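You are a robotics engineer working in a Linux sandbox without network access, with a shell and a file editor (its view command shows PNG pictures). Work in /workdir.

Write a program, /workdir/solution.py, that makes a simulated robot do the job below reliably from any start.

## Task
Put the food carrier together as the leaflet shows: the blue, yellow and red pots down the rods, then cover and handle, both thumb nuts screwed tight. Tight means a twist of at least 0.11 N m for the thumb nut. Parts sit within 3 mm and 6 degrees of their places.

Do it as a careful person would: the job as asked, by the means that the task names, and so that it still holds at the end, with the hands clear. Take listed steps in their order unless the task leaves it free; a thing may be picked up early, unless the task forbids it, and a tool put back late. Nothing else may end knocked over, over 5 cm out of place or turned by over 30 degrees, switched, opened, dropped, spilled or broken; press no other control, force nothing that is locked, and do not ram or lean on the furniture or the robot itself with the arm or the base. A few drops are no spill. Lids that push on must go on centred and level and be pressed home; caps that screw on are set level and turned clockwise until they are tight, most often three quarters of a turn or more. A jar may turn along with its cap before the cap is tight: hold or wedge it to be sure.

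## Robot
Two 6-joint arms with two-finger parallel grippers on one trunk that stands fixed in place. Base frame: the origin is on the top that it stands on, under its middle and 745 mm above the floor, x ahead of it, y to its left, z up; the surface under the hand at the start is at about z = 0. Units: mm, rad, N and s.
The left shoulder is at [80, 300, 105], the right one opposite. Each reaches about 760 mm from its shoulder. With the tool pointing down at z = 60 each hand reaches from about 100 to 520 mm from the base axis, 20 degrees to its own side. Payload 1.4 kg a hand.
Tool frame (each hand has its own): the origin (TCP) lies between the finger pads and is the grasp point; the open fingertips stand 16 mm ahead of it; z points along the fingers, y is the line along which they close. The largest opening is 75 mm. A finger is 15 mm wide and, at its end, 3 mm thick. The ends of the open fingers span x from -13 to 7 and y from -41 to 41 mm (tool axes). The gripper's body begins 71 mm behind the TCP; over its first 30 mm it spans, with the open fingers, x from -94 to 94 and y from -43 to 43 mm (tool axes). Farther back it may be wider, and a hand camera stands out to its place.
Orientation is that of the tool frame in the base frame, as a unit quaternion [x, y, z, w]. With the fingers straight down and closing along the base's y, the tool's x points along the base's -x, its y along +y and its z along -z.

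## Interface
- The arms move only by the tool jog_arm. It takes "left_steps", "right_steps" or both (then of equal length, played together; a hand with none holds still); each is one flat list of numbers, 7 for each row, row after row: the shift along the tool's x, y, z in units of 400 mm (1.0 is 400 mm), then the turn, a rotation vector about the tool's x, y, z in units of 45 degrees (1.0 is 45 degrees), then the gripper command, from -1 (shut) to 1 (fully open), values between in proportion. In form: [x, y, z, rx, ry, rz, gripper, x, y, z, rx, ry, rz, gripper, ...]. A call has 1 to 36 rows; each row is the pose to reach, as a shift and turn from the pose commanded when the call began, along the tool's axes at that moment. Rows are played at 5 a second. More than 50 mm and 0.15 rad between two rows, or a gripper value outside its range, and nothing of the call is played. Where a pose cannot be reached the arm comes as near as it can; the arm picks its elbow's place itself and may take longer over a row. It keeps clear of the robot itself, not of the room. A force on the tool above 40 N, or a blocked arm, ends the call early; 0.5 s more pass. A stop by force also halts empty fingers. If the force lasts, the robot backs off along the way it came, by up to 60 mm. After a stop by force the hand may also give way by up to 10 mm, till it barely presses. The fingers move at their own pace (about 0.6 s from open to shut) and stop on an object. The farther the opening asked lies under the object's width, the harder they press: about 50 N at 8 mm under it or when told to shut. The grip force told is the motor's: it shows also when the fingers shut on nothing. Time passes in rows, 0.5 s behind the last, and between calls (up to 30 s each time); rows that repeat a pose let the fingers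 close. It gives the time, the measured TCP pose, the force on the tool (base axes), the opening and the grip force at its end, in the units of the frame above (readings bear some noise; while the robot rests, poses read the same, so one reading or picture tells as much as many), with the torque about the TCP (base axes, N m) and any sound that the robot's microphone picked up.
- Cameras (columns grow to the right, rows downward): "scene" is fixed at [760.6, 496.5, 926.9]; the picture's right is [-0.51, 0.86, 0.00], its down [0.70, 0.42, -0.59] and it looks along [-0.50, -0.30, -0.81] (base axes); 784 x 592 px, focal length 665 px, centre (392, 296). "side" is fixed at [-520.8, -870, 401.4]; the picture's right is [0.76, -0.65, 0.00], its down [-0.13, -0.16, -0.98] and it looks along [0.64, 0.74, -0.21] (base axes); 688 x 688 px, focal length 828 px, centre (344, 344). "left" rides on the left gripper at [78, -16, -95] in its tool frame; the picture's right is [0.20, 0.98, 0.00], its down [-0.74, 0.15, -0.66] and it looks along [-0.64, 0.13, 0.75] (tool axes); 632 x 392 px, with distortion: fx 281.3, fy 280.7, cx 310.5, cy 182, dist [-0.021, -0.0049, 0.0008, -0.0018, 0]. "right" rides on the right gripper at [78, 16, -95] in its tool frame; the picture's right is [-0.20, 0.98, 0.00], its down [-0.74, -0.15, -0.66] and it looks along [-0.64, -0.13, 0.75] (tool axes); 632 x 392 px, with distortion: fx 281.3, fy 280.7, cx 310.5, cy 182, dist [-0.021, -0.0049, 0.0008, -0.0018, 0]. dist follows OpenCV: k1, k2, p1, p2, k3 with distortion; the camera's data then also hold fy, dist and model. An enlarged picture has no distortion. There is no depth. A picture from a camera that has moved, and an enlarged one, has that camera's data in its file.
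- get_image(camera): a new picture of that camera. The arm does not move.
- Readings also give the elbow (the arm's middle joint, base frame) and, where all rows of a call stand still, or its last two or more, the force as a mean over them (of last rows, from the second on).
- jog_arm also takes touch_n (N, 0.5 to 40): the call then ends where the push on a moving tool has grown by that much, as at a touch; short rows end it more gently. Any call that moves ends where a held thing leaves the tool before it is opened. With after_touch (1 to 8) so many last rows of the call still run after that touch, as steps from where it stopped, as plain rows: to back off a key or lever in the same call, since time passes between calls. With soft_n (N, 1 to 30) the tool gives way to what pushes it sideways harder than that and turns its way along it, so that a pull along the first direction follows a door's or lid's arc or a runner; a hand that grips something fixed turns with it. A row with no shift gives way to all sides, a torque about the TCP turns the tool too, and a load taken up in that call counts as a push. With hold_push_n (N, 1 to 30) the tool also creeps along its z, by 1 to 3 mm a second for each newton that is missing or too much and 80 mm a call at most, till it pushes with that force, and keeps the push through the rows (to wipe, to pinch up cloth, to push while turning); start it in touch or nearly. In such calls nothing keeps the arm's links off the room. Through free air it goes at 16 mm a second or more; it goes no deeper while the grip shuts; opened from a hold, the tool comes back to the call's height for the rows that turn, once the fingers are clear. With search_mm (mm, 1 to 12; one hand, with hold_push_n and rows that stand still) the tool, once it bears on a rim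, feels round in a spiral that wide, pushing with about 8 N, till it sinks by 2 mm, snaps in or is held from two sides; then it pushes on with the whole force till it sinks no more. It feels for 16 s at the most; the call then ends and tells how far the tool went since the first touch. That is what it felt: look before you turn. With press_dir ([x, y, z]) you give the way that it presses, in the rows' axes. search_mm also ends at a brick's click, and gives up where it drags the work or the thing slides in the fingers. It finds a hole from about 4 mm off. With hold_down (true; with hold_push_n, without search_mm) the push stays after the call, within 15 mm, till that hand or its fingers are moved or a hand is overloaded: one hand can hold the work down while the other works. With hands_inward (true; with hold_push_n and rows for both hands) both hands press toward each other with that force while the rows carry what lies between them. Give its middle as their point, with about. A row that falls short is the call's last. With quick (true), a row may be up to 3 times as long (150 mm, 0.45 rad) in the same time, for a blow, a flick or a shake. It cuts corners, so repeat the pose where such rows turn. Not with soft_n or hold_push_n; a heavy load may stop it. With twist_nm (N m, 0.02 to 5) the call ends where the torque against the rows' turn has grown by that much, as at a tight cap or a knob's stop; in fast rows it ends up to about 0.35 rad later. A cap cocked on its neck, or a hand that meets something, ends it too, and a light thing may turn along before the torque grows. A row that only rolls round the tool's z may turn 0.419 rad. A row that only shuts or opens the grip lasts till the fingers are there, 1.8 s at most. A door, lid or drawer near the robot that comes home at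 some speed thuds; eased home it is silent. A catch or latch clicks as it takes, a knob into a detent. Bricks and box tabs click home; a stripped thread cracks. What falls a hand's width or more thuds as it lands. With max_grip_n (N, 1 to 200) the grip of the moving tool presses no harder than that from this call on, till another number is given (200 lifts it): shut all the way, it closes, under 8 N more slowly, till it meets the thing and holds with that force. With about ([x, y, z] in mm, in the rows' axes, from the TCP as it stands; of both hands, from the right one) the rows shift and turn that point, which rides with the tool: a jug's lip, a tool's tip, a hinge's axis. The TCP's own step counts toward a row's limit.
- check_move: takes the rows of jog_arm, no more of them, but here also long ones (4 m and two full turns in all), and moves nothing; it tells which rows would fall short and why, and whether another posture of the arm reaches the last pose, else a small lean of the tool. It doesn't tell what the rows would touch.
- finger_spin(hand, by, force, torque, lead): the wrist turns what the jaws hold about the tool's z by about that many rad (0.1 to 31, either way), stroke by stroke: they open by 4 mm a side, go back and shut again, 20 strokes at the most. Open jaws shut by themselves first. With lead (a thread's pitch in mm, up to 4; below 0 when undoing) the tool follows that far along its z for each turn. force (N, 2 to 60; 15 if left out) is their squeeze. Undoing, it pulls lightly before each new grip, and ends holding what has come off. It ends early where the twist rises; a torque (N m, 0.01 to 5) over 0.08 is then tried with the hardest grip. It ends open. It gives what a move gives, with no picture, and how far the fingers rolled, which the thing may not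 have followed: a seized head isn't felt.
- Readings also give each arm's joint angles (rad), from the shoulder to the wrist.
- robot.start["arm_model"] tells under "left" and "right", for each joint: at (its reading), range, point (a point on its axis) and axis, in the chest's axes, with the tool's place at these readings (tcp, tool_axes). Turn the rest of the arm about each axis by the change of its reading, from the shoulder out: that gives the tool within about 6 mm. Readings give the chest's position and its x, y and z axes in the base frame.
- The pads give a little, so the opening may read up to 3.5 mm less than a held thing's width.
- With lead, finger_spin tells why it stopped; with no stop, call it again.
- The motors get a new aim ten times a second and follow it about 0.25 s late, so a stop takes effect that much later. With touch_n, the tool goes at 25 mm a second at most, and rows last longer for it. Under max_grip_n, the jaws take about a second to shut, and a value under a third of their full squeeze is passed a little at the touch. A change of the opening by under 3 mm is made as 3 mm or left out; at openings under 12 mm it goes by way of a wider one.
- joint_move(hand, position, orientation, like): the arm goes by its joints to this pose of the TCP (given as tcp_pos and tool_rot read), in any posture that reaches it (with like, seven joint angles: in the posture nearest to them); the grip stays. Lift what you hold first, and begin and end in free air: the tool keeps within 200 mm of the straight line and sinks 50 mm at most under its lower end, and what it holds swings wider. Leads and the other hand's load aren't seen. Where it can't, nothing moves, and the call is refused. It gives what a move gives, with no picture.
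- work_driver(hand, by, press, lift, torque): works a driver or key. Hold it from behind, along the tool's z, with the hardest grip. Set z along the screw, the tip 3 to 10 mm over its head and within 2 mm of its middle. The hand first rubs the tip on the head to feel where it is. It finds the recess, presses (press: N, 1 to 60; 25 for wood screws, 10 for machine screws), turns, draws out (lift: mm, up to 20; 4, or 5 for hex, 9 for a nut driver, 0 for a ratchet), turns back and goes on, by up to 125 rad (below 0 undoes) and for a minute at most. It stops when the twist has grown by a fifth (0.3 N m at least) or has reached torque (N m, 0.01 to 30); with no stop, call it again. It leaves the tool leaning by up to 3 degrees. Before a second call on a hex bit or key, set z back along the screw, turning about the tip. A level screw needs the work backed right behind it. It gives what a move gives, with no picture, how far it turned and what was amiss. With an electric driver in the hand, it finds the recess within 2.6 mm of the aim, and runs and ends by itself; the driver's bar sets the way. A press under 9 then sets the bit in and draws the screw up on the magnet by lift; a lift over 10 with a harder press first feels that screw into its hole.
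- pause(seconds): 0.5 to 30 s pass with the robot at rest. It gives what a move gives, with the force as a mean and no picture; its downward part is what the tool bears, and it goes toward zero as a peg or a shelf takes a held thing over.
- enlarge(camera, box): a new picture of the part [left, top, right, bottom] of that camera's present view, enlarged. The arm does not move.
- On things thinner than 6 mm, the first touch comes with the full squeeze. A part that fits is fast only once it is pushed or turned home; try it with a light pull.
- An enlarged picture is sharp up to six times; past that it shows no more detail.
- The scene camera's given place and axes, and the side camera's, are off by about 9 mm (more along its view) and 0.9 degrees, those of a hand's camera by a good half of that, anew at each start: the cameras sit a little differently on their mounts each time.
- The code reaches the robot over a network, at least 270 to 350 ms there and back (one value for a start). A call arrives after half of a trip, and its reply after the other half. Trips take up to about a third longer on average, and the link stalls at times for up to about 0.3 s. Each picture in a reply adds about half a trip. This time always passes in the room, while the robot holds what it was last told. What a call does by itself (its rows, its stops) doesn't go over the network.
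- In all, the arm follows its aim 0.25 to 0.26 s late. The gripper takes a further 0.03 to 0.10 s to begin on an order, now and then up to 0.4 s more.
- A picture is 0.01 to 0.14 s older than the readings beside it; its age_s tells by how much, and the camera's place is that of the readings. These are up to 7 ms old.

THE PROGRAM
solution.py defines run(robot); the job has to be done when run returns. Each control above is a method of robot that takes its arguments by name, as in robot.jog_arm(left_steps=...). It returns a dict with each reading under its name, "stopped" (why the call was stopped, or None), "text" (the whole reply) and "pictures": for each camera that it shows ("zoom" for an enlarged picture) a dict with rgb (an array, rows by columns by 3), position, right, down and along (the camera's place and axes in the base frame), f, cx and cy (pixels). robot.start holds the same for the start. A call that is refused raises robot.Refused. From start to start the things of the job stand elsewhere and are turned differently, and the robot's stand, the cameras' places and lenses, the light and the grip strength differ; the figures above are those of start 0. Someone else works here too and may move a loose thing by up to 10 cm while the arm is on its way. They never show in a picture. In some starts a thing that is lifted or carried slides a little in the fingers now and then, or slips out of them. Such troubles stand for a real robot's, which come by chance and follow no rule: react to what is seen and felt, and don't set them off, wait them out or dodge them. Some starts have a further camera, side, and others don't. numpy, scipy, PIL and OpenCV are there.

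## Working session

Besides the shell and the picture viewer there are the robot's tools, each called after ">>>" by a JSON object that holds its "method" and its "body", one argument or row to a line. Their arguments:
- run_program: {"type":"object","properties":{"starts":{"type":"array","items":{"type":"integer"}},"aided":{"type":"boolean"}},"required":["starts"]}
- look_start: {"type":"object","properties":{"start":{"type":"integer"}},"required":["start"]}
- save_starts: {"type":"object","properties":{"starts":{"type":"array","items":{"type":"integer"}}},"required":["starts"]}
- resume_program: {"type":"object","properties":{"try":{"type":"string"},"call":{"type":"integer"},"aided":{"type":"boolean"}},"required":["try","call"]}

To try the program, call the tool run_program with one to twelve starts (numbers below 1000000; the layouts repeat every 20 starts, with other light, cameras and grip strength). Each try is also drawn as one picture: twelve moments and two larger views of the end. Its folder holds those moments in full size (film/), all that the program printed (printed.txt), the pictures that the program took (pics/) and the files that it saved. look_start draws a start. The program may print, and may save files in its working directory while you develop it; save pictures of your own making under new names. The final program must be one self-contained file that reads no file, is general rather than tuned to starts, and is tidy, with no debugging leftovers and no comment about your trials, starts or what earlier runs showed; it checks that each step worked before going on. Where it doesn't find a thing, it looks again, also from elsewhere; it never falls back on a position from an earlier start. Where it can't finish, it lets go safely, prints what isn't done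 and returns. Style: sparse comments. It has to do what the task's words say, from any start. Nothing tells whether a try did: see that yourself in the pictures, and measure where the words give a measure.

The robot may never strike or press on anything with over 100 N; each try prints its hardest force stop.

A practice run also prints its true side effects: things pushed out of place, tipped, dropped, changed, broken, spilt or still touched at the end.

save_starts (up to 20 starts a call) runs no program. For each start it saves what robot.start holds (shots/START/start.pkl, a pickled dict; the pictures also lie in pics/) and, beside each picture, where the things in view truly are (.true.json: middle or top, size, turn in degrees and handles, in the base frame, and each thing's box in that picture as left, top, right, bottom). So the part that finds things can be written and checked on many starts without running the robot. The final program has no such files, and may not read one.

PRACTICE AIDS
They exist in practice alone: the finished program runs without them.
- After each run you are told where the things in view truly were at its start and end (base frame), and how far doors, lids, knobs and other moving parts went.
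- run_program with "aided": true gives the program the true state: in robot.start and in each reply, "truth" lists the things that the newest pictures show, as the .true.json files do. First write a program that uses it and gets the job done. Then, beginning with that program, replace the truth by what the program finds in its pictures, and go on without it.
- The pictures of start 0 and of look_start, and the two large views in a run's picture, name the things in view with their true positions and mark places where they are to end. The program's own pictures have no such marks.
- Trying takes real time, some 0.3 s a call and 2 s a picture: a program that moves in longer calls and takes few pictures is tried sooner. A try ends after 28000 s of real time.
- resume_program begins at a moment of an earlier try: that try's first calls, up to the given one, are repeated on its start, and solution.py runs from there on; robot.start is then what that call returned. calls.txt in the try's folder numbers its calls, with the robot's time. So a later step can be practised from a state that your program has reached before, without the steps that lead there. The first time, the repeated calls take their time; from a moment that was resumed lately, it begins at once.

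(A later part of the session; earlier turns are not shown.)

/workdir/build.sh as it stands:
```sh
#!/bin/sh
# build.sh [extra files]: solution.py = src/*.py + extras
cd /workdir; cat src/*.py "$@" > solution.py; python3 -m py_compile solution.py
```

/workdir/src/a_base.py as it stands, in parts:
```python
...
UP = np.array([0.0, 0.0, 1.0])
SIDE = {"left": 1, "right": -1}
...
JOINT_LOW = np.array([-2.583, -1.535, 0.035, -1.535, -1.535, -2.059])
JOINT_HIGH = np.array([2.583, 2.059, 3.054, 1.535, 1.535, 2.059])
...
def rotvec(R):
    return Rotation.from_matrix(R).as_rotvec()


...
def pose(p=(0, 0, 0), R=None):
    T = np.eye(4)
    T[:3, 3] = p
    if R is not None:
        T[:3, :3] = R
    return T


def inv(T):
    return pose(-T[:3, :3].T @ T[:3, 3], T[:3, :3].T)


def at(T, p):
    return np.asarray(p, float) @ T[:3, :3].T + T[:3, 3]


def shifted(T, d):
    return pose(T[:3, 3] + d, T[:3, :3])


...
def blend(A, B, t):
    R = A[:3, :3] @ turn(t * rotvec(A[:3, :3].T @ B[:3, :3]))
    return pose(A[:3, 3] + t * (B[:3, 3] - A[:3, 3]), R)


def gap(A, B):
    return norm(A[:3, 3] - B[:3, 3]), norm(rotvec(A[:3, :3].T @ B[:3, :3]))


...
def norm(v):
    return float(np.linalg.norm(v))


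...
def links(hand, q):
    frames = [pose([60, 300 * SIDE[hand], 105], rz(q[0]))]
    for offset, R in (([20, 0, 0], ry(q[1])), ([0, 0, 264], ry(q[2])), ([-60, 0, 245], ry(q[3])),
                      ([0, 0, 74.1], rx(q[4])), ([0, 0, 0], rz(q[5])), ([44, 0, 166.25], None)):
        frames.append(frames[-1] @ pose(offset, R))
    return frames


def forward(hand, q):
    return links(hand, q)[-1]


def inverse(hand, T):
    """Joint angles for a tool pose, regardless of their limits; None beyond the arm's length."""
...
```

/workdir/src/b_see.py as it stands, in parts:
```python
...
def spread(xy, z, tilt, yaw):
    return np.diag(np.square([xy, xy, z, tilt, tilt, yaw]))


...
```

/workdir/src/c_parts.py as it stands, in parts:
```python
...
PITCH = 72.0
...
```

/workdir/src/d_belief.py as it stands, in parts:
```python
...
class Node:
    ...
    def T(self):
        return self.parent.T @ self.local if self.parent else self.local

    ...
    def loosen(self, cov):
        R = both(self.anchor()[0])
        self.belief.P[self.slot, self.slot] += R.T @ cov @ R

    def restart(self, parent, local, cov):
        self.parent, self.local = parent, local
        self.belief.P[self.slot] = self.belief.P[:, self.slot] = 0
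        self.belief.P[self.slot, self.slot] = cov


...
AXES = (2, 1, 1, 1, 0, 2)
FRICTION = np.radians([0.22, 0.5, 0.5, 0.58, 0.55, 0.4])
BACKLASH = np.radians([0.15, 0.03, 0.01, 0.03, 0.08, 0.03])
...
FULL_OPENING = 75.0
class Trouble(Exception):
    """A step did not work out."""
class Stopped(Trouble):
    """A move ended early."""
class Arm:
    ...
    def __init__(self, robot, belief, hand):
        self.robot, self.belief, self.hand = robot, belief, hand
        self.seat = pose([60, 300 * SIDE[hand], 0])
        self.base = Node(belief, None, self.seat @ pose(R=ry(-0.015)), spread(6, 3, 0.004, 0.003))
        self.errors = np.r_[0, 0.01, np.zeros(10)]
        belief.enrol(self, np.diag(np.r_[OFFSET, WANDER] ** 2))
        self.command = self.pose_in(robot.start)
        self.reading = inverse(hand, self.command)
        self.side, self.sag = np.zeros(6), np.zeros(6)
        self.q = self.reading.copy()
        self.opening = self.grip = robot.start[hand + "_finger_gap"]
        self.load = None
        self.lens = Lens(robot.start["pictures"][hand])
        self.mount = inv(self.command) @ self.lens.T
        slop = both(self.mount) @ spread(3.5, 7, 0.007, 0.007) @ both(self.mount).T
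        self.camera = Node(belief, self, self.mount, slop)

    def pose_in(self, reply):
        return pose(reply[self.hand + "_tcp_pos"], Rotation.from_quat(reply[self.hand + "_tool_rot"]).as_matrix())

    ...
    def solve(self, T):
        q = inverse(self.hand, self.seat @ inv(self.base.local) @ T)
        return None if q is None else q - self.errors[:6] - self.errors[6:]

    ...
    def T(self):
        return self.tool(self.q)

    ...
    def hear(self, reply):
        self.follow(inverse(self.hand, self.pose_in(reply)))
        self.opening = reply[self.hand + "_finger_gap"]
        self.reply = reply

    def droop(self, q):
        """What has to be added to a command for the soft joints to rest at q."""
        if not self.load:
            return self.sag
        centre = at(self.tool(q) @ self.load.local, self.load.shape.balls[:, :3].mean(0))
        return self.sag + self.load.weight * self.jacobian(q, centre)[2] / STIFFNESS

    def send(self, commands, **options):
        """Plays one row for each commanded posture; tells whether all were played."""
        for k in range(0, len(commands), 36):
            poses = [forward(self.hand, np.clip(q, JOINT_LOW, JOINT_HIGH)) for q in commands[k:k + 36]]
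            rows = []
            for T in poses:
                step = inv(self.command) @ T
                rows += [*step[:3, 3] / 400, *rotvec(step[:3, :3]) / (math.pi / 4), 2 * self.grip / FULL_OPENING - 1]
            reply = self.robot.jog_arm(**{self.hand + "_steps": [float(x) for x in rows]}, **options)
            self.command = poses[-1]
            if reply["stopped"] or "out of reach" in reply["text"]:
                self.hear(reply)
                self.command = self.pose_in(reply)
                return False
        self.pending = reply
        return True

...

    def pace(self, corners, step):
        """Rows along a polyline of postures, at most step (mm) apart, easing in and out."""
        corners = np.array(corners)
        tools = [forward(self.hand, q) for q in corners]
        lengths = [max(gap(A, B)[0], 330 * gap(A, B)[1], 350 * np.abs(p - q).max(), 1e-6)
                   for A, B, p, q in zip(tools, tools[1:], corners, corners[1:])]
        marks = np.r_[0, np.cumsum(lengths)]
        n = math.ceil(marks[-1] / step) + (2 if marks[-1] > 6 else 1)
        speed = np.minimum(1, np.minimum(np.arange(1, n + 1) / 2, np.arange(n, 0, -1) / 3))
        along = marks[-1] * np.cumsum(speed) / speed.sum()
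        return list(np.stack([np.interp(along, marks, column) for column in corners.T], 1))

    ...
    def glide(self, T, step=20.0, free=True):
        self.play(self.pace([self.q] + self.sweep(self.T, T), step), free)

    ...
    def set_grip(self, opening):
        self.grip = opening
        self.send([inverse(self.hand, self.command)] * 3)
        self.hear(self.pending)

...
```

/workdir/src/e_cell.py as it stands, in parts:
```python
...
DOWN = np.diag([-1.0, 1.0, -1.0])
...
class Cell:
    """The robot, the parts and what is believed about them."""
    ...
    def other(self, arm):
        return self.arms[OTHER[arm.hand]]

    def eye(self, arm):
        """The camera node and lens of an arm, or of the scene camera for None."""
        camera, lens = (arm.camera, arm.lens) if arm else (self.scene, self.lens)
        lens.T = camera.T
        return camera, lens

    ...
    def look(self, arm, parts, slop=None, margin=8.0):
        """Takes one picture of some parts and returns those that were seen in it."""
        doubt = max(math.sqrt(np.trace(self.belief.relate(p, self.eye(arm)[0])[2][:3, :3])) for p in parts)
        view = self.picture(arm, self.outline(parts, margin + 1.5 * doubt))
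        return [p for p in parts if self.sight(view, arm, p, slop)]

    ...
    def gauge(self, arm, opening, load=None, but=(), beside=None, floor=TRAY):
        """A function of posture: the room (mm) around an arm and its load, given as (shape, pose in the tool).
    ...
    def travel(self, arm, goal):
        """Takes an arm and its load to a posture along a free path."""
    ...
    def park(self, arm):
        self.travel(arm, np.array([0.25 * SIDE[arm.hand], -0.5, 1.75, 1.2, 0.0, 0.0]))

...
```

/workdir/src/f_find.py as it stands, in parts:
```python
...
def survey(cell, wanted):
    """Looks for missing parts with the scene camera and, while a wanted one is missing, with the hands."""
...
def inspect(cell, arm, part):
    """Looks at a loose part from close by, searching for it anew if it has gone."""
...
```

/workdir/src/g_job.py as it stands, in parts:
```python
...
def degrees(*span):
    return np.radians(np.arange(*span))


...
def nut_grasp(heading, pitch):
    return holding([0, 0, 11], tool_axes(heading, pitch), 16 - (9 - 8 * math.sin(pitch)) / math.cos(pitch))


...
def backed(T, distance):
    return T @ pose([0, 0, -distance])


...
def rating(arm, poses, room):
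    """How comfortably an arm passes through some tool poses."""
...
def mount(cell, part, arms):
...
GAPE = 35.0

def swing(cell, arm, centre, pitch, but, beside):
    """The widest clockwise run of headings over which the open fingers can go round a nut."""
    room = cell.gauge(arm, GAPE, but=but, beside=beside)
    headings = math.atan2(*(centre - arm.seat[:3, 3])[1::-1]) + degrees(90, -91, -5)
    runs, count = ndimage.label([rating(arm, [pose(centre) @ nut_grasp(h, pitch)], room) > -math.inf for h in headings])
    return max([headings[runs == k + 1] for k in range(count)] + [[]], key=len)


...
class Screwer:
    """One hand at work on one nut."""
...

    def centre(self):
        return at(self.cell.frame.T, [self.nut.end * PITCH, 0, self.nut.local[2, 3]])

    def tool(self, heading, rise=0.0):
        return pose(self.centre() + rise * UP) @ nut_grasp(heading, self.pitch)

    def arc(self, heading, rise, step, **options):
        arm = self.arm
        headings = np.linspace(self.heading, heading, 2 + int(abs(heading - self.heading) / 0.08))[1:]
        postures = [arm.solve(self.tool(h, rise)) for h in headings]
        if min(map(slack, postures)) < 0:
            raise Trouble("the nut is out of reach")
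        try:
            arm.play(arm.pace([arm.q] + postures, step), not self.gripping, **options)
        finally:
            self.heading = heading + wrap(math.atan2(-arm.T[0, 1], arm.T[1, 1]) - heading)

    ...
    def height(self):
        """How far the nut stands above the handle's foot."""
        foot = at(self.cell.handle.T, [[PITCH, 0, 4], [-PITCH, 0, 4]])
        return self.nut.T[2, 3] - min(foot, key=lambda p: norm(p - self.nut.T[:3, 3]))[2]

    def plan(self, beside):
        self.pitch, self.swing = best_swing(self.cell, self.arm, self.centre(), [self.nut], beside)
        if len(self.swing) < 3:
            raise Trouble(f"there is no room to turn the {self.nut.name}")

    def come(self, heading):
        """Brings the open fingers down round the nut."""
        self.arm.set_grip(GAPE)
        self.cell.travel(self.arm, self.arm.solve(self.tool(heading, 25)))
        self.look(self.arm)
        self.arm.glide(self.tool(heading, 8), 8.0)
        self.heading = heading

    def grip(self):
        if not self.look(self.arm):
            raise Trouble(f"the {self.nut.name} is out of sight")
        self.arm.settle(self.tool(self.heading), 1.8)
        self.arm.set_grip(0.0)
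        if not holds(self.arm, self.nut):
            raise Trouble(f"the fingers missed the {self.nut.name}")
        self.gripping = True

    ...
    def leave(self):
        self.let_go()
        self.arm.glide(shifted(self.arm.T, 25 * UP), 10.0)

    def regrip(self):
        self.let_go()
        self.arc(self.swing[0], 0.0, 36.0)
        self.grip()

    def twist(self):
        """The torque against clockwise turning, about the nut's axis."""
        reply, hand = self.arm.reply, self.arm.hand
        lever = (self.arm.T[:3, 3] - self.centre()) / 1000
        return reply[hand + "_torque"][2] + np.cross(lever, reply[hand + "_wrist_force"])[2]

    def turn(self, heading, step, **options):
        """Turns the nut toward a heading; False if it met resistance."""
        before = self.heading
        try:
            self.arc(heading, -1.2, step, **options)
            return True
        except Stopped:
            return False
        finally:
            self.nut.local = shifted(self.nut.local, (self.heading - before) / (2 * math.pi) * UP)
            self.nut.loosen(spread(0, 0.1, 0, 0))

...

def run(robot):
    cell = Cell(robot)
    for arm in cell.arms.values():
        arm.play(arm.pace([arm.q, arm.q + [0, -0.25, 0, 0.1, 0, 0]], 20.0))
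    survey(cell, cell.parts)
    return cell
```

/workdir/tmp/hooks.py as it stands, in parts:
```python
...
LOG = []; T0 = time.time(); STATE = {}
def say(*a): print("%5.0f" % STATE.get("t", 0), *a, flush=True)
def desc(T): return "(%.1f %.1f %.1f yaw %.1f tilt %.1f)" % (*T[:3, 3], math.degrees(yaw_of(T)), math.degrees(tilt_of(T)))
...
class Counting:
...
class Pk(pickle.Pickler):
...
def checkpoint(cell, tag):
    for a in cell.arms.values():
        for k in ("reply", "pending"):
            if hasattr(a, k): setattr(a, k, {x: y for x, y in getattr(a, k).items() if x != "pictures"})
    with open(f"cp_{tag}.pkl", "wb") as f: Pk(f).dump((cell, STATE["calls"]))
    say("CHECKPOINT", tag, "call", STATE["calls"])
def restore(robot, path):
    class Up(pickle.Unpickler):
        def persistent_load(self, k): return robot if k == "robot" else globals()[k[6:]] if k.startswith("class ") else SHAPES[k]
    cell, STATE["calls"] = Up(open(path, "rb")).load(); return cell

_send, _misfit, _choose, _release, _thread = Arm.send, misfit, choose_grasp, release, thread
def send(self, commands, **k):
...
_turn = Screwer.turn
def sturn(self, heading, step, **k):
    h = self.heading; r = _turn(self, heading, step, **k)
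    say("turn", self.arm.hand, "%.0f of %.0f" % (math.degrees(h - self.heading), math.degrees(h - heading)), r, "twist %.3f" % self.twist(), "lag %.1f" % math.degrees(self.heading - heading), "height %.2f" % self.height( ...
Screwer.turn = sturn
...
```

View /workdir/tmp/a.png

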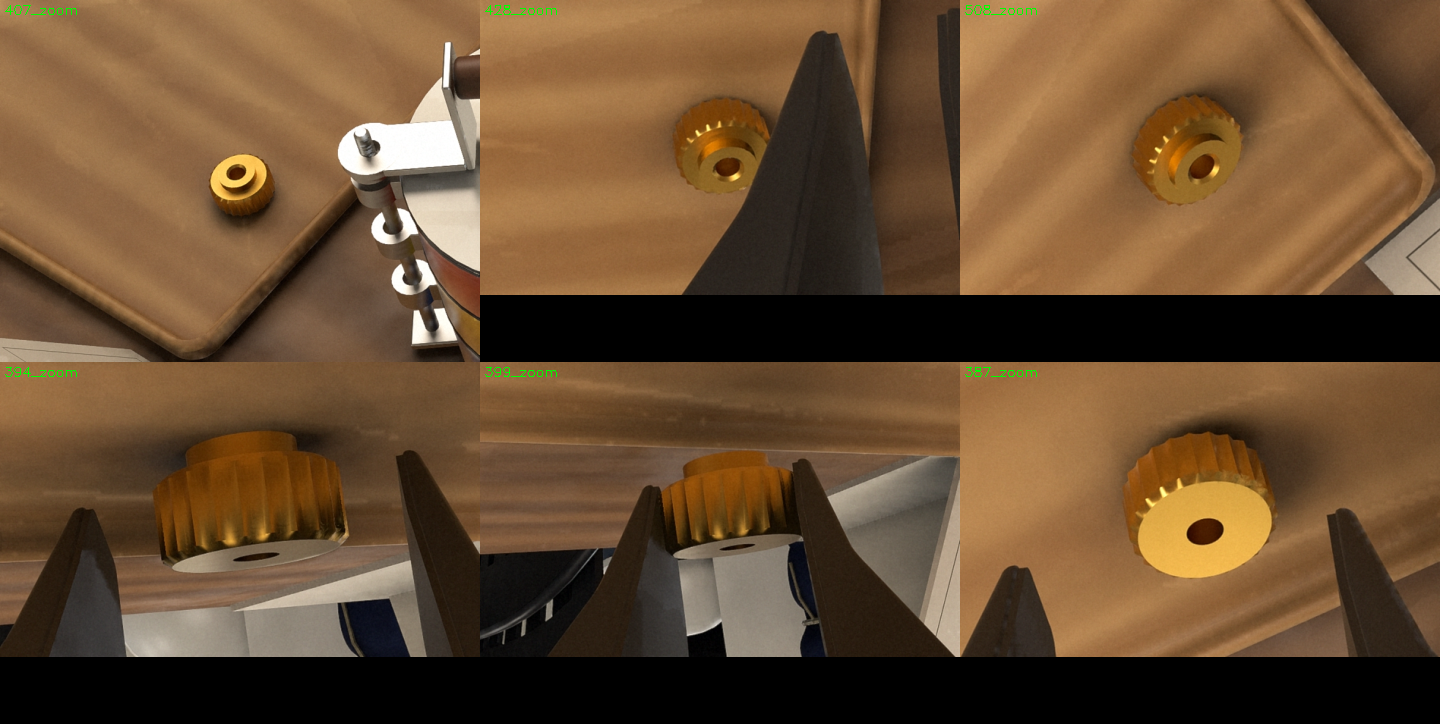

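```bash
cd /workdir
python3 - <<'E'
import re
s = open('src/g_job.py').read()
a = s.index("    def turn(self, heading, step, **options):"); b = s.index("def run(robot):")
s = s[:a] + '''    def turn(self, heading, step, press=1.2):
        before = self.heading
        self.arc(heading, -press, step)
        self.nut.local = shifted(self.nut.local, (self.heading - before) / (2 * math.pi) * UP)
        self.nut.loosen(spread(0, 0.1, 0, 0))

    def run_down(self, clear):
        """Turns the nut down until it stands that far above the handle."""
        for _ in range(90):
            left = (self.height() - clear) * 2 * math.pi
            if left < 0.3:
                return
            self.turn(max(self.swing[-1], self.heading - left), 30.0)
            self.idle.append(self.twist())
            self.regrip()
        raise Trouble(f"the {self.nut.name} does not go down")


''' + s[b:]
open('src/g_job.py','w').write(s)
s = open('tmp/hooks.py').read()
s = s.replace('def sturn(self, heading, step, **k):\n    h = self.heading; r = _turn(self, heading, step, **k)', 'def sturn(self, heading, step, *a, **k):\n    h = self.heading; r = _turn(self, heading, step, *a, **k)')
s = s.replace('"frame", desc(self.cell.frame.T)); return r', '"frame", desc(self.cell.frame.T), "handle", desc(self.cell.handle.local), "feet", at(self.cell.handle.local, [[72, 0, 0], [-72, 0, 0]])[:, 2]); return r')
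open('tmp/hooks.py','w').write(s)
E
cat > tmp/exp.py <<'E'
def run(robot):
    robot = Counting(robot)
    cell = restore(robot, "/workdir/runs/020_start0/cp_nutleft.pkl")
    left, right = cell.arms.values()
    nut = cell.nuts[0]; nut.end = -1
    mount(cell, nut, [right])
    nut.restart(cell.frame, pose([nut.end * PITCH, 0, nut.local[2, 3]]), spread(0.15, 0.3, 0.003, 0))
    checkpoint(cell, "both")
    cell.hands.append(Screwer(cell, right, nut))
    for s in cell.hands[::-1]:
        cell.park(cell.other(s.arm))
        s.plan([]); say("swing", math.degrees(s.pitch), np.degrees(s.swing[[0, -1]]))
        s.come(s.swing[0]); s.grip(); s.run_down(1.2)
        checkpoint(cell, "down" + s.arm.hand)
        if s.arm is right: s.leave()
    pickle.dump(LOG, open("moves.pkl", "wb"))
E
./build.sh tmp/hooks.py tmp/exp.py
```

```text
(no output)
```

>>> {"method": "resume_program", "body": {
  "try": "020_start0",
  "call": 336
}}

```text
start 0: the program crashed; ended at 613 s after 17 calls; force stops 0; side effects: tiffin nut1 is still touched; picture: runs/021_start0/film.png
truly, at the start (base frame, mm): carrier frame middle [389.0, 76.0, 76.0], turned 127.0 degrees; blue enamel pot middle [320.0, -133.0, 27.0], turned 0.0 degrees; yellow enamel pot middle [308.0, 550.0, 27.0], turned 0.0 degrees; red enamel pot middle [307.0, 400.0, 27.0], turned 0.0 degrees; enamel cover middle [320.0, -283.0, 20.0], turned 0.0 degrees; carrying handle middle [442.0, 475.0, 32.0], turned -90.0 degrees; thumb nut middle [452.0, -148.0, 13.0], turned -90.0 degrees; thumb nut middle [452.0, -228.0, 13.0], turned -90.0 degrees; cover tray middle [355.0, -208.0, 6.0], turned -90.0 degrees; pot tray middle [342.0, 475.0, 6.0], turned -90.0 degrees; food carrier leaflet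 middle [605.0, 127.0, 133.0], turned -90.0 degrees; linen tray middle [505.0, -203.0, -157.0], turned -90.0 degrees; brown carton front bottom flap middle [86.0, 237.0, -161.0], turned to 0.0 degrees (shut 90.0, open 0.0)
truly, at the end (base frame, mm): carrier frame middle [389.0, 76.0, 76.0], turned 127.0 degrees; blue enamel pot middle [389.0, 75.0, 28.0], turned -53.0 degrees; yellow enamel pot middle [389.0, 75.0, 68.0], turned -53.0 degrees; red enamel pot middle [390.0, 76.0, 108.0], turned -53.0 degrees; enamel cover middle [389.0, 76.0, 138.0], turned 127.0 degrees; carrying handle middle [389.0, 75.0, 164.0], turned 127.0 degrees; thumb nut middle [345.0, 134.0, 154.0], turned 69.0 degrees; thumb nut middle [431.0, 23.0, 182.0], turned 15.0 degrees; food carrier leaflet middle [605.0, 127.0, 133.0], turned -90.0 degrees; pot tray middle [342.0, 475.0, 6.0], turned -90.0 degrees; cover tray middle [355.0, -208.0, 6.0], turned -90.0 degrees; balcony door left sash middle [289.0, 741.0, 362.0], slid to 0.0 (shut 0.0, open 600.0); linen tray middle [505.0, -203.0, -157.0], turned -90.0 degrees
truly, parts that move: brown carton front bottom flap turns from 90 (shut) to 0 (open) degrees: 0 at the start, 0 to 0 on the way, 0 at the end; balcony door left sash slides from 0 (shut) to 600 (open) mm: 0 at the start, 0 to 0 on the way, 0 at the end
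-0.52  1.33] 3.5 (450.9 -229.3 5.6 yaw -9.5 tilt 0.0)
  596   see first thumb nut right #3 q 0.80 s 1.2 sh 1.00 d [-0.87  0.35 -0.05] 2.3 (450.9 -229.1 5.8 yaw -7.3 tilt 0.0)
  599   see first thumb nut right #4 q 0.79 s 0.7 sh 1.00 d [-0.33 -0.01 -0.27] 0.8 (450.9 -229.2 5.7 yaw -8.1 tilt 0.0)
  606   see first thumb nut right #5 q 0.79 s 0.9 sh 0.70 d [-2.48  1.27  0.25] 0.3 (447.7 -228.4 32.9 yaw -8.0 tilt 0.6)
Traceback (most recent call last):
  File "solution.py", line 1683, in run
    mount(cell, nut, [right])
    ~~~~~^^^^^^^^^^^^^^^^^^^^
  File "solution.py", line 1445, in mount
    return thread(cell, part.parent, part)
  File "solution.py", line 1671, in thread
    _thread(cell, arm, part); say("rests", part.name, desc(part.local), "frame", desc(cell.frame.T))
    ~~~~~~~^^^^^^^^^^^^^^^^^
  File "solution.py", line 1401, in thread
    watcher = post_watcher(cell, arm, part, [arm.solve(place(z)) for z in (part.seat, HOVER, level + 5)])
  File "solution.py", line 1370, in post_watcher
    cell.travel(watcher, q)
    ~~~~~~~~~~~^^^^^^^^^^^^
  File "solution.py", line 1053, in travel
    return arm.play(arm.pace(way, 28.0))
           ~~~~~~~~^^^^^^^^^^^^^^^^^^^^^
  File "solution.py", line 1616, in play
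    _play(self, path, free, **k)
    ~~~~~^^^^^^^^^^^^^^^^^^^^^^^
  File "solution.py", line 822, in play
    if not self.send(commands + [commands[-1], commands[-1] - 0.7 * FRICTION * sense], **options):
           ~~~~~~~~~^^^^^^^^^^^^^^^^^^^^^^^^^^^^^^^^^^^^^^^^^^^^^^^^^^^^^^^^^^^^^^^^^^^^^^^^^^^^^
  File "solution.py", line 1661, in send
    STATE["sent"] = list(commands); return _send(self, commands, **k)
                                           ~~~~~^^^^^^^^^^^^^^^^^^^^^
  File "solution.py", line 805, in send
    reply = self.robot.jog_arm(**{self.hand + "_steps": [float(x) for x in rows]}, **options)
  File "solution.py", line 1637, in call
    STATE["calls"] += 1; r = f(**k); STATE["t"] = r.get("time_s", STATE.get("t", 0)); STATE["reply"] = r
                             ~^^^^^
Refused: row 1 steps farther than a row can; nothing moved
```

```bash
cd /workdir && sed -n '1,3p;330,340p' runs/020_start0/calls.txt | cut -c1-150; echo; tail -20 runs/021_start0/calls.txt | cut -c1-150; head -8 runs/021_start0/printed.txt | cut -c1-200
```

```text
1 2.5 s jog_arm
2 5.1 s jog_arm
3 8.5 s jog_arm
330 562.8 s jog_arm
331 570.0 s jog_arm
332 570.3 s enlarge
333 572.2 s jog_arm
334 573.9 s jog_arm
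335 575.5 s jog_arm
336 578.2 s jog_arm
337 583.1 s jog_arm
338 586.7 s jog_arm
339 587.0 s enlarge
340 587.5 s enlarge

333 570.9 s jog_arm
334 574.4 s jog_arm
335 576.0 s jog_arm
336 578.7 s jog_arm
337 583.6 s jog_arm
338 587.2 s jog_arm
339 587.5 s enlarge
340 588.0 s enlarge
341 589.9 s jog_arm
342 593.2 s jog_arm
343 593.5 s enlarge
344 596.4 s jog_arm
345 596.6 s enlarge
346 599.3 s jog_arm
347 599.6 s enlarge
348 601.6 s jog_arm
349 603.2 s jog_arm
350 605.8 s jog_arm
351 606.1 s enlarge
352 612.6 s jog_arm
    0 GRASP first thumb nut 4 right [-5.64  5.64 18.97] pitch 45 0.2s
  587   see fingers right #0 q 0.81 s 3.0 sh 1.00 d [-1.32  0.48  1.15] 0.2 (402.9 -222.4 86.6 yaw 162.6 tilt 163.2)
  587   see first thumb nut right #1 q 0.82 s 0.8 sh 1.00 d [-0.7   0.13 -0.32] 1.8 (450.9 -229.6 5.2 yaw -13.1 tilt 0.0)
  587 GRASP first thumb nut 4 right [-7.97  0.   18.97] pitch 45 0.1s
  593   see first thumb nut right #2 q 0.80 s 2.2 sh 1.00 d [-0.42 -0.52  1.33] 3.5 (450.9 -229.3 5.6 yaw -9.5 tilt 0.0)
  596   see first thumb nut right #3 q 0.80 s 1.2 sh 1.00 d [-0.87  0.35 -0.05] 2.3 (450.9 -229.1 5.8 yaw -7.3 tilt 0.0)
  599   see first thumb nut right #4 q 0.79 s 0.7 sh 1.00 d [-0.33 -0.01 -0.27] 0.8 (450.9 -229.2 5.7 yaw -8.1 tilt 0.0)
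  606   see first thumb nut right #5 q 0.79 s 0.9 sh 0.70 d [-2.48  1.27  0.25] 0.3 (447.7 -228.4 32.9 yaw -8.0 tilt 0.6)
```

```bash
cd /workdir && cat > tmp/fric.py <<'E'
import pickle, sys, glob
exec(open('src/a_base.py').read())
AXES = (2, 1, 1, 1, 0, 2)
MASS = [(1, (0,0,130), 12.), (2, (-60,0,130), 9.), (3, (0,0,40), 4.), (5, (10,0,70), 9.)]
def grav(hand, q):
    fr = links(hand, q); tau = np.zeros(6)
    for k, p, w in MASS:
        c = at(fr[k], p)
        for j in range(k+1):
            tau[j] += np.cross(fr[j][:3, AXES[j]], c - fr[j][:3, 3])[2] * w / 1000
    return tau
np.set_printoptions(precision=3, suppress=True, linewidth=200)
for f in sys.argv[1:]:
    L = pickle.load(open(f, 'rb'))
    for hand in SIDE:
        ms = [m for m in L if m['hand'] == hand and m['free'] and (not m['load'] or 'nut' in m['load'][0])]
        print(f, hand, len(ms))
        for j in range(6):
            X, y = [], []
            for m in ms:
                path = np.r_[m['q0'][j], m['path'][:, j]]
                d = np.diff(path); s = np.sign(d[-1])
                run = 0
                for x in d[::-1]:
                    if np.sign(x) != s: break
                    run += abs(x)
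                if run < 0.01: continue
                t = grav(hand, m['reading'])[j]
                X.append([1, t, s, s*abs(t)]); y.append(math.degrees(m['sent'][-2][j] - m['reading'][j]))
            X, y = np.array(X), np.array(y)
            if len(y) < 8: continue
            out = []
            for cols in ([0, 2], [0, 1, 2, 3]):
                A = X[:, cols]; c = np.linalg.solve(A.T@A + 1e-3*np.eye(len(cols)), A.T@y); out.append((c, (y - A@c).std()))
            print('  j', j, 'n', len(y), 'tau range %.1f %.1f' % (X[:,1].min(), X[:,1].max()), out[0][0], '%.2f' % out[0][1], '|', out[1][0], '%.2f' % out[1][1])
E
ls runs/*/moves.pkl; python3 tmp/fric.py runs/020_start0/moves.pkl
```

```text
runs/020_start0/moves.pkl
runs/020_start0/moves.pkl left 67
  j 0 n 47 tau range 0.0 0.0 [-0.218  0.156] 0.20 | [-0.218  0.     0.156  0.   ] 0.20
  j 1 n 55 tau range -11.0 -0.4 [0.163 0.487] 0.28 | [0.104 0.006 0.245 0.073] 0.18
  j 2 n 48 tau range -5.4 -4.4 [-0.23   0.528] 0.28 | [ 0.105  0.072  0.826 -0.064] 0.28
  j 3 n 54 tau range -0.9 -0.0 [-0.16   0.725] 0.35 | [-0.021  0.33   0.76  -0.175] 0.34
  j 4 n 48 tau range -0.2 0.4 [-0.042  0.547] 0.18 | [-0.052  0.414  0.546 -0.247] 0.17
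  j 5 n 50 tau range -0.0 0.0 [0.369 0.448] 0.30 | [ 0.369  4.538  0.445 -1.788] 0.30
runs/020_start0/moves.pkl right 40
  j 0 n 33 tau range 0.0 0.0 [-0.083  0.293] 0.23 | [-0.083  0.     0.293  0.   ] 0.23
  j 1 n 34 tau range -6.9 -1.0 [-0.055  0.535] 0.18 | [-0.137 -0.007  0.391  0.05 ] 0.17
  j 2 n 34 tau range -5.2 -4.5 [-0.031  0.434] 0.28 | [ 4.905  1.059  0.498 -0.011] 0.21
  j 3 n 34 tau range -0.9 -0.2 [-0.089  0.646] 0.22 | [-0.09  -0.03   0.573  0.122] 0.22
  j 4 n 30 tau range -0.2 0.2 [-0.033  0.57 ] 0.21 | [-0.028 -0.248  0.528  0.776] 0.21
  j 5 n 34 tau range -0.0 0.0 [-0.028  0.399] 0.17 | [-0.034  2.056  0.423 -4.305] 0.16
```

```bash
cd /workdir && python3 - <<'E'
s = open('src/d_belief.py').read()
a = s.index("    def send(self, commands, **options):"); b = s.index("    def pace(self, corners, step):")
s = s[:a] + '''    def lead(self, q):
        """How far each joint trails a moving command; the shoulder trails more the farther the arm reaches."""
        reach = norm((forward(self.hand, q) - self.seat)[:2, 3])
        return self.friction + [0, 2.2e-5 * (reach - 320), 0, 0, 0, 0]

    def send(self, commands):
        """Plays a row for each commanded posture, and more where they lie too far apart."""
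        poses = [self.command]
        for q in commands:
            A, B = poses[-1], forward(self.hand, np.clip(q, JOINT_LOW, JOINT_HIGH))
            n = 1 + int(max(gap(A, B)[0] / 46, gap(A, B)[1] / 0.14))
            poses += [blend(A, B, (k + 1) / n) for k in range(n)]
        for k in range(1, len(poses), 36):
            rows = []
            for T in poses[k:k + 36]:
                step = inv(self.command) @ T
                rows += [*step[:3, 3] / 400, *rotvec(step[:3, :3]) / (math.pi / 4), 2 * self.grip / FULL_OPENING - 1]
            reply = self.robot.jog_arm(**{self.hand + "_steps": [float(x) for x in rows]})
            self.command = T
            if reply["stopped"] or "out of reach" in reply["text"]:
                self.hear(reply)
                self.command = self.pose_in(reply)
                raise Stopped(f"the {self.hand} arm was {reply['stopped'] or 'out of reach'}")
        return reply

    def play(self, path, free=True):
        """Moves through postures, leading each joint by its friction; a free move also teaches sag and friction."""
        commands, last, sense, side = [], self.q, np.zeros(6), self.side
        for q in path:
            sense = np.clip(sense + (q - last) / 0.002, -1, 1)
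            side = np.where(np.abs(sense) > 0.5, np.sign(sense), side)
            commands.append(q + self.droop(q) + self.lead(q) * sense + BACKLASH * side)
            last = q
        reply = self.send(commands + [commands[-1], commands[-1] - 0.7 * self.lead(last) * sense])
        turned_back = np.ptp([self.q] + list(path), axis=0) > np.abs(last - self.q) + 0.01
        self.side = np.where(turned_back, side, self.side)
        self.reading = np.where(turned_back, inverse(self.hand, self.pose_in(reply)), self.reading)
        self.hear(reply)
        if free:
            short = np.clip(last - self.q, -0.02, 0.02) * (np.abs(sense) > 0.9)
            self.sag = np.clip(self.sag + 0.25 * short, -0.04, 0.04)
            self.friction = np.clip(self.friction + 0.12 * short * sense, 0.4 * FRICTION, 2.2 * FRICTION)

''' + s[b:]
s = s.replace("self.side, self.sag = np.zeros(6), np.zeros(6)", "self.side, self.sag, self.friction = np.zeros(6), np.zeros(6), FRICTION")
s = s.replace('''        self.send([inverse(self.hand, self.command)] * 3)
        self.hear(self.pending)''', '''        self.hear(self.send([inverse(self.hand, self.command)] * 3))''')
s = s.replace("FRICTION = np.radians([0.22, 0.5, 0.5, 0.58, 0.55, 0.4])", "FRICTION = np.radians([0.22, 0.52, 0.5, 0.65, 0.55, 0.42])")
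open('src/d_belief.py','w').write(s)
s = open('src/g_job.py').read()
s = s.replace("def arc(self, heading, rise, step, **options):", "def arc(self, heading, rise, step):").replace("not self.gripping, **options)", "not self.gripping)")
open('src/g_job.py','w').write(s)
s = open('tmp/hooks.py').read()
s = s.replace('''    STATE["sent"] = list(commands); return _send(self, commands, **k)''', '''    STATE["sent"] = list(commands); g = gap(self.command, forward(self.hand, commands[0]))
    if g[0] > 46 or g[1] > 0.14: say("LONG first row", self.hand, g, "q", self.q, "cmd", inverse(self.hand, self.command), "first", commands[0], "sag", self.sag)
    return _send(self, commands, **k)''')
s = s.replace('''cell, STATE["calls"] = Up(open(path, "rb")).load(); return cell''', '''cell, STATE["calls"] = Up(open(path, "rb")).load()
    for a in cell.arms.values(): a.friction = getattr(a, "friction", FRICTION)
    return cell''')
open('tmp/hooks.py','w').write(s)
E
./build.sh tmp/hooks.py tmp/exp.py
```

```text
(no output)
```

>>> {"method": "resume_program", "body": {
  "try": "020_start0",
  "call": 336
}}

```text
start 0: the program crashed; ended at 674 s after 57 calls; force stops 0; side effects: none; picture: runs/022_start0/film.png
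truly, at the start (base frame, mm): carrier frame middle [389.0, 76.0, 76.0], turned 127.0 degrees; blue enamel pot middle [320.0, -133.0, 27.0], turned 0.0 degrees; yellow enamel pot middle [308.0, 550.0, 27.0], turned 0.0 degrees; red enamel pot middle [307.0, 400.0, 27.0], turned 0.0 degrees; enamel cover middle [320.0, -283.0, 20.0], turned 0.0 degrees; carrying handle middle [442.0, 475.0, 32.0], turned -90.0 degrees; thumb nut middle [452.0, -148.0, 13.0], turned -90.0 degrees; thumb nut middle [452.0, -228.0, 13.0], turned -90.0 degrees; cover tray middle [355.0, -208.0, 6.0], turned -90.0 degrees; pot tray middle [342.0, 475.0, 6.0], turned -90.0 degrees; food carrier leaflet middle [605.0, 127.0, 133.0], turned -90.0 degrees; linen tray middle [505.0, -203.0, -157.0], turned -90.0 degrees; brown carton front bottom flap middle [86.0, 237.0, -161.0], turned to 0.0 degrees (shut 90.0, open 0.0)
truly, at the end (base frame, mm): carrier frame middle [389.0, 76.0, 76.0], turned 127.0 degrees; blue enamel pot middle [389.0, 75.0, 28.0], turned -53.0 degrees; yellow enamel pot middle [389.0, 75.0, 68.0], turned -53.0 degrees; red enamel pot middle [390.0, 76.0, 108.0], turned -53.0 degrees; enamel cover middle [389.0, 76.0, 138.0], turned 127.0 degrees; carrying handle middle [389.0, 75.0, 164.0], turned 127.0 degrees; thumb nut middle [345.0, 134.0, 154.0], turned 69.0 degrees; thumb nut middle [432.0, 19.0, 155.0], turned 11.0 degrees; food carrier leaflet middle [605.0, 127.0, 133.0], turned -90.0 degrees; pot tray middle [342.0, 475.0, 6.0], turned -90.0 degrees; cover tray middle [355.0, -208.0, 6.0], turned -90.0 degrees; balcony door left sash middle [289.0, 741.0, 362.0], slid to 0.0 (shut 0.0, open 600.0); linen tray middle [505.0, -203.0, -157.0], turned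 -90.0 degrees
truly, parts that move: brown carton front bottom flap turns from 90 (shut) to 0 (open) degrees: 0 at the start, 0 to 0 on the way, 0 at the end; balcony door left sash slides from 0 (shut) to 600 (open) mm: 0 at the start, 0 to 0 on the way, 0 at the end
 0.76 s 0.6 sh 0.86 d [ 0.13  0.57 -0.04] 0.2 (389.3 74.0 137.7 yaw -52.8 tilt 0.2)
  658   see cover right #92 q 0.80 s 1.4 sh 0.49 d [-0.12  0.22 -0.34] 0.1 (389.8 75.7 123.7 yaw 126.8 tilt 0.3)
  658   see frame right #93 q 0.62 s 1.5 sh 0.11 d [-0.09 -0.65  0.63] 0.3 (389.3 75.7 0.5 yaw 127.0 tilt 0.4)
  658   see first thumb nut scene #94 q 0.79 s 2.7 sh 1.00 d [ 0.88  2.64 -0.68] 0.8 (432.4 17.3 147.4 yaw 96.4 tilt 0.7)
  658   see handle scene #95 q 0.78 s 1.8 sh 0.29 d [-1.23 -2.04 -2.44] 0.3 (389.2 73.4 137.8 yaw -52.9 tilt 0.2)
  658   see cover scene #96 q 0.82 s 1.6 sh 0.25 d [-0.3   0.07 -0.52] 0.2 (389.7 75.3 123.8 yaw 126.8 tilt 0.2)
  658   see frame scene #97 q 0.75 s 0.9 sh 0.23 d [-0.39 -0.47 -1.29] 0.1 (389.4 75.5 0.5 yaw 126.9 tilt 0.4)
  658   see first thumb nut left #98 q 0.75 s 1.5 sh 1.00 d [ 0.17  0.57 -0.04] 1.5 (432.5 17.5 147.3 yaw 97.8 tilt 0.4)
  658   see handle left #99 q 0.74 s 1.7 sh 0.88 d [-0.01  0.5  -0.  ] 0.3 (389.1 73.7 137.6 yaw -52.9 tilt 0.2)
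  658   see cover left #100 q 0.79 s 1.0 sh 0.59 d [ 0.05 -0.04  0.07] 0.2 (389.7 75.3 123.7 yaw 126.8 tilt 0.2)
  658   miss frame left #101 q 0.53 s 0.9 share 0.08
  658 rests first thumb nut (-71.6 -0.4 147.2 yaw -29.0 tilt 0.6) frame (389.4 75.4 0.4 yaw 126.9 tilt 0.4)
  658 CHECKPOINT both call 389
  667 swing 45.0 [105.4  20.4]
  674   see first thumb nut right #102 q 0.80 s 3.6 sh 1.00 d [0.91 0.13 2.89] 0.3 (432.7 17.0 147.9 yaw 126.9 tilt 0.2)
  674   see handle right #103 q 0.76 s 2.3 sh 0.93 d [-0.29  0.53  0.25] 0.4 (389.5 73.8 137.8 yaw -52.9 tilt 0.1)
  674   see cover right #104 q 0.82 s 2.1 sh 0.52 d [-0.25 -0.01 -0.11] 0.5 (390.2 75.4 123.9 yaw 126.8 tilt 0.2)
Traceback (most recent call last):
  File "solution.py", line 1702, in run
    s.come(s.swing[0]); s.grip(); s.run_down(1.2)
    ~~~~~~^^^^^^^^^^^^
  File "solution.py", line 1536, in come
    self.arm.glide(self.tool(heading, 8), 8.0)
    ~~~~~~~~~~~~~~^^^^^^^^^^^^^^^^^^^^^^^^^^^^
  File "solution.py", line 861, in glide
    self.play(self.pace([self.q] + self.sweep(self.T, T), step), free)
                                   ~~~~~~~~~~^^^^^^^^^^^
  File "solution.py", line 857, in sweep
    raise Trouble(f"the {self.hand} arm cannot reach")
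<run_path>.Trouble: the right arm cannot reach
```

```bash
cd /workdir && grep -E "LONG|misfit|release|GRASP|!!" runs/022_start0/printed.txt | cut -c1-300; python3 - <<'E'
import pickle, numpy as np
np.set_printoptions(precision=2, suppress=True, linewidth=200)
L = pickle.load(open('/workdir/runs/022_start0/moves.pkl','rb'))
for m in L: print(m['hand'], len(m['path']), 'goal', m['path'][-1], 'err deg', np.degrees(m['q']-m['path'][-1]))
E
```

```text
    0 GRASP first thumb nut 4 right [-5.64  5.64 18.97] pitch 45 0.2s
  587 GRASP first thumb nut 4 right [-7.7   2.06 18.97] pitch 45 0.2s
  612 LONG first row left (75.89968440681577, 0.37180974316348564) q [ 0.32 -0.22  1.59  1.13  0.25  0.29] cmd [ 0.25 -0.5   1.75  1.19  0.01  0.  ] first [ 0.29 -0.2   1.58  1.15  0.27  0.32] sag [-0.01 -0.01  0.    0.   -0.   -0.01]
  616 !! None | gap 34.6 F [0.2, 0.8, 1.0] M [-0.01, 0.04, -0.03] | left hand out of reach, approached as far as the arm can: row 16 (row 16: joint 4 at its end (1 is at the shoulder); short by 6.0 mm and 0.052 rad) / left joints allow a turn about the tool's z of: [0.698, 0.0]
  631 misfit 0.39 [12.79]
  635 misfit 1.60 [6.33]
  639 misfit 2.98 [3.71]
  643 misfit 2.80 [3.29]
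  647 misfit 0.22 [4.01]
  651 misfit 0.98 [-3.65]
  655 release first thumb nut (-72.0 -0.5 148.9 yaw -29.9 tilt 0.7)
left 18 goal [ 0.25 -0.5   1.75  1.2   0.    0.  ] err deg [ 3.93 16.   -9.   -3.98 14.61 16.89]
right 11 goal [0.18 0.16 1.77 0.85 0.01 0.45] err deg [ 0.27 -0.28  1.21 -0.16  0.02  0.23]
right 10 goal [0.48 0.02 2.15 0.43 0.63 0.8 ] err deg [ 0.1   0.16  0.02  0.16 -0.29  0.13]
right 9 goal [0.4  0.07 2.21 0.23 0.55 0.64] err deg [ 0.35  0.07 -0.16  0.08  0.38  0.2 ]
right 6 goal [0.36 0.14 2.22 0.12 0.52 0.59] err deg [ 0.17 -0.04 -0.09  0.16  0.02 -0.07]
right 7 goal [0.36 0.08 2.14 0.25 0.51 0.58] err deg [0.   0.41 0.42 0.17 0.04 0.03]
right 27 goal [ 0.54  0.3   1.4   0.68 -0.66 -0.67] err deg [-0.01 -0.19  0.31  0.01 -0.17  0.14]
right 2 goal [ 0.54  0.3   1.4   0.68 -0.66 -0.67] err deg [ 0.03 -0.16  0.38 -0.36  0.11 -0.03]
left 8 goal [-0.22  0.28  1.27  1.3   0.78  1.59] err deg [-0.38 -0.16  1.01 -0.1   0.1  -0.44]
right 16 goal [ 0.56  0.41  1.19  0.9  -0.56 -0.65] err deg [ 0.02 -0.09  0.46 -0.33  0.04  0.09]
```

```bash
cd /workdir && python3 - <<'E'
s = open('src/g_job.py').read()
a = s.index("def swing(cell, arm, centre, pitch, but, beside):"); b = s.index("    def centre(self):")
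s = s[:a] + '''def swing(cell, arm, nut, pitch):
    """The widest clockwise run of headings over which the open fingers can go round a nut."""
    room, centre = cell.gauge(arm, GAPE, but=[nut], beside=[]), at(cell.frame.T, [nut.end * PITCH, 0, 141])
    headings = math.atan2(*(centre - arm.seat[:3, 3])[1::-1]) + degrees(90, -91, -5)
    tools = [pose(centre) @ nut_grasp(heading, pitch) for heading in headings]
    runs, count = ndimage.label([rating(arm, [T, shifted(T, 7 * UP), backed(T, 30)], room) > -math.inf for T in tools])
    return max([headings[runs == k + 1] for k in range(count)] + [[]], key=len)


class Screwer:
    """The hand that is best placed for a nut, at work on it."""

    def __init__(self, cell, nut):
        self.cell, self.nut = cell, nut
        options = [(arm, pitch, swing(cell, arm, nut, pitch)) for arm in cell.arms.values() for pitch in degrees(15, 51, 5)]
        self.arm, self.pitch, self.swing = max(options, key=lambda option: min(len(option[2]), 26) - 8 * option[1])
        if len(self.swing) < 3:
            raise Trouble(f"there is no room to turn the {nut.name}")
        self.heading, self.gripping, self.idle = self.swing[0], False, []

''' + s[b:]
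a = s.index("    def plan(self, beside):"); b = s.index("    def grip(self):")
s = s[:a] + '''    def come(self):
        """Brings the open fingers round the nut."""
        self.heading = self.swing[0]
        self.cell.park(self.cell.other(self.arm))
        self.arm.set_grip(GAPE)
        self.cell.travel(self.arm, self.arm.solve(backed(self.tool(self.heading), 28)))
        self.look(self.arm)
        self.arm.glide(backed(self.tool(self.heading), 8), 8.0)

''' + s[b:]
s = s.replace('''        self.arm.glide(shifted(self.arm.T, 25 * UP), 10.0)''', '''        self.arm.glide(backed(self.arm.T, 28), 10.0)''')
a = s.index("def run(robot):")
s = s[:a] + '''def stack_up(cell):
    arms = list(cell.arms.values())
    for arm in arms:
        arm.play(arm.pace([arm.q, arm.q + [0, -0.25, 0, 0.1, 0, 0]], 20.0))
    survey(cell, cell.parts)
    inspect(cell, arms[0], cell.frame)
    for part in (*cell.pots, cell.cover, cell.handle):
        mount(cell, part, arms)
    for nut, end in zip(cell.nuts, (1, -1)):
        nut.end = end
        mount(cell, nut, arms)
        nut.restart(cell.frame, pose([end * PITCH, 0, nut.local[2, 3]]), spread(0.15, 0.3, 0.003, 0))


def run(robot):
    cell = Cell(robot)
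    stack_up(cell)
'''
open('src/g_job.py','w').write(s)
s = open('src/e_cell.py').read()
s = s.replace('''        self.travel(arm, np.array([0.25 * SIDE[arm.hand], -0.5, 1.75, 1.2, 0.0, 0.0]))''', '''        rest = np.array([0.25 * SIDE[arm.hand], -0.5, 1.75, 1.2, 0.0, 0.0])
        if np.abs(arm.q - rest).max() > 0.1:
            self.travel(arm, rest)''')
open('src/e_cell.py','w').write(s)
s = open('tmp/hooks.py').read()
s = s.replace('''    for a in cell.arms.values(): a.friction = getattr(a, "friction", FRICTION)
''', '''    r = robot.start
    for a in cell.arms.values():
        g = gap(a.pose_in(r), forward(a.hand, a.reading)); say("restore", a.hand, g)
        if g[0] > 6 or g[1] > 0.04: a.hear(r); a.command = a.pose_in(r)
''')
s = s.replace('''"frame", desc(cell.frame.T))
_turn''', '''"frame", desc(cell.frame.T)); checkpoint(cell, part.name.split()[0]); pickle.dump(LOG, open("moves.pkl", "wb"))
_turn''')
s += '''
_recover = recover
def recover(cell):
    say("TROUBLE", traceback.format_exc().strip().split("\\n")[-1]); _recover(cell)
'''
open('tmp/hooks.py','w').write(s)
E
cat > tmp/exp.py <<'E'
def run(robot):
    robot = Counting(robot)
    cell = Cell(robot)
    stack_up(cell)
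    checkpoint(cell, "both")
    cell.hands = [Screwer(cell, nut) for nut in cell.nuts]
    for s in cell.hands:
        say("swing", s.arm.hand, math.degrees(s.pitch), np.degrees(s.swing[[0, -1]]))
        s.come(); s.grip(); s.run_down(1.2)
        checkpoint(cell, "down%d" % cell.hands.index(s))
        if s is cell.hands[0]: s.leave()
    pickle.dump(LOG, open("moves.pkl", "wb"))
E
./build.sh tmp/hooks.py tmp/exp.py
```

```text
(no output)
```

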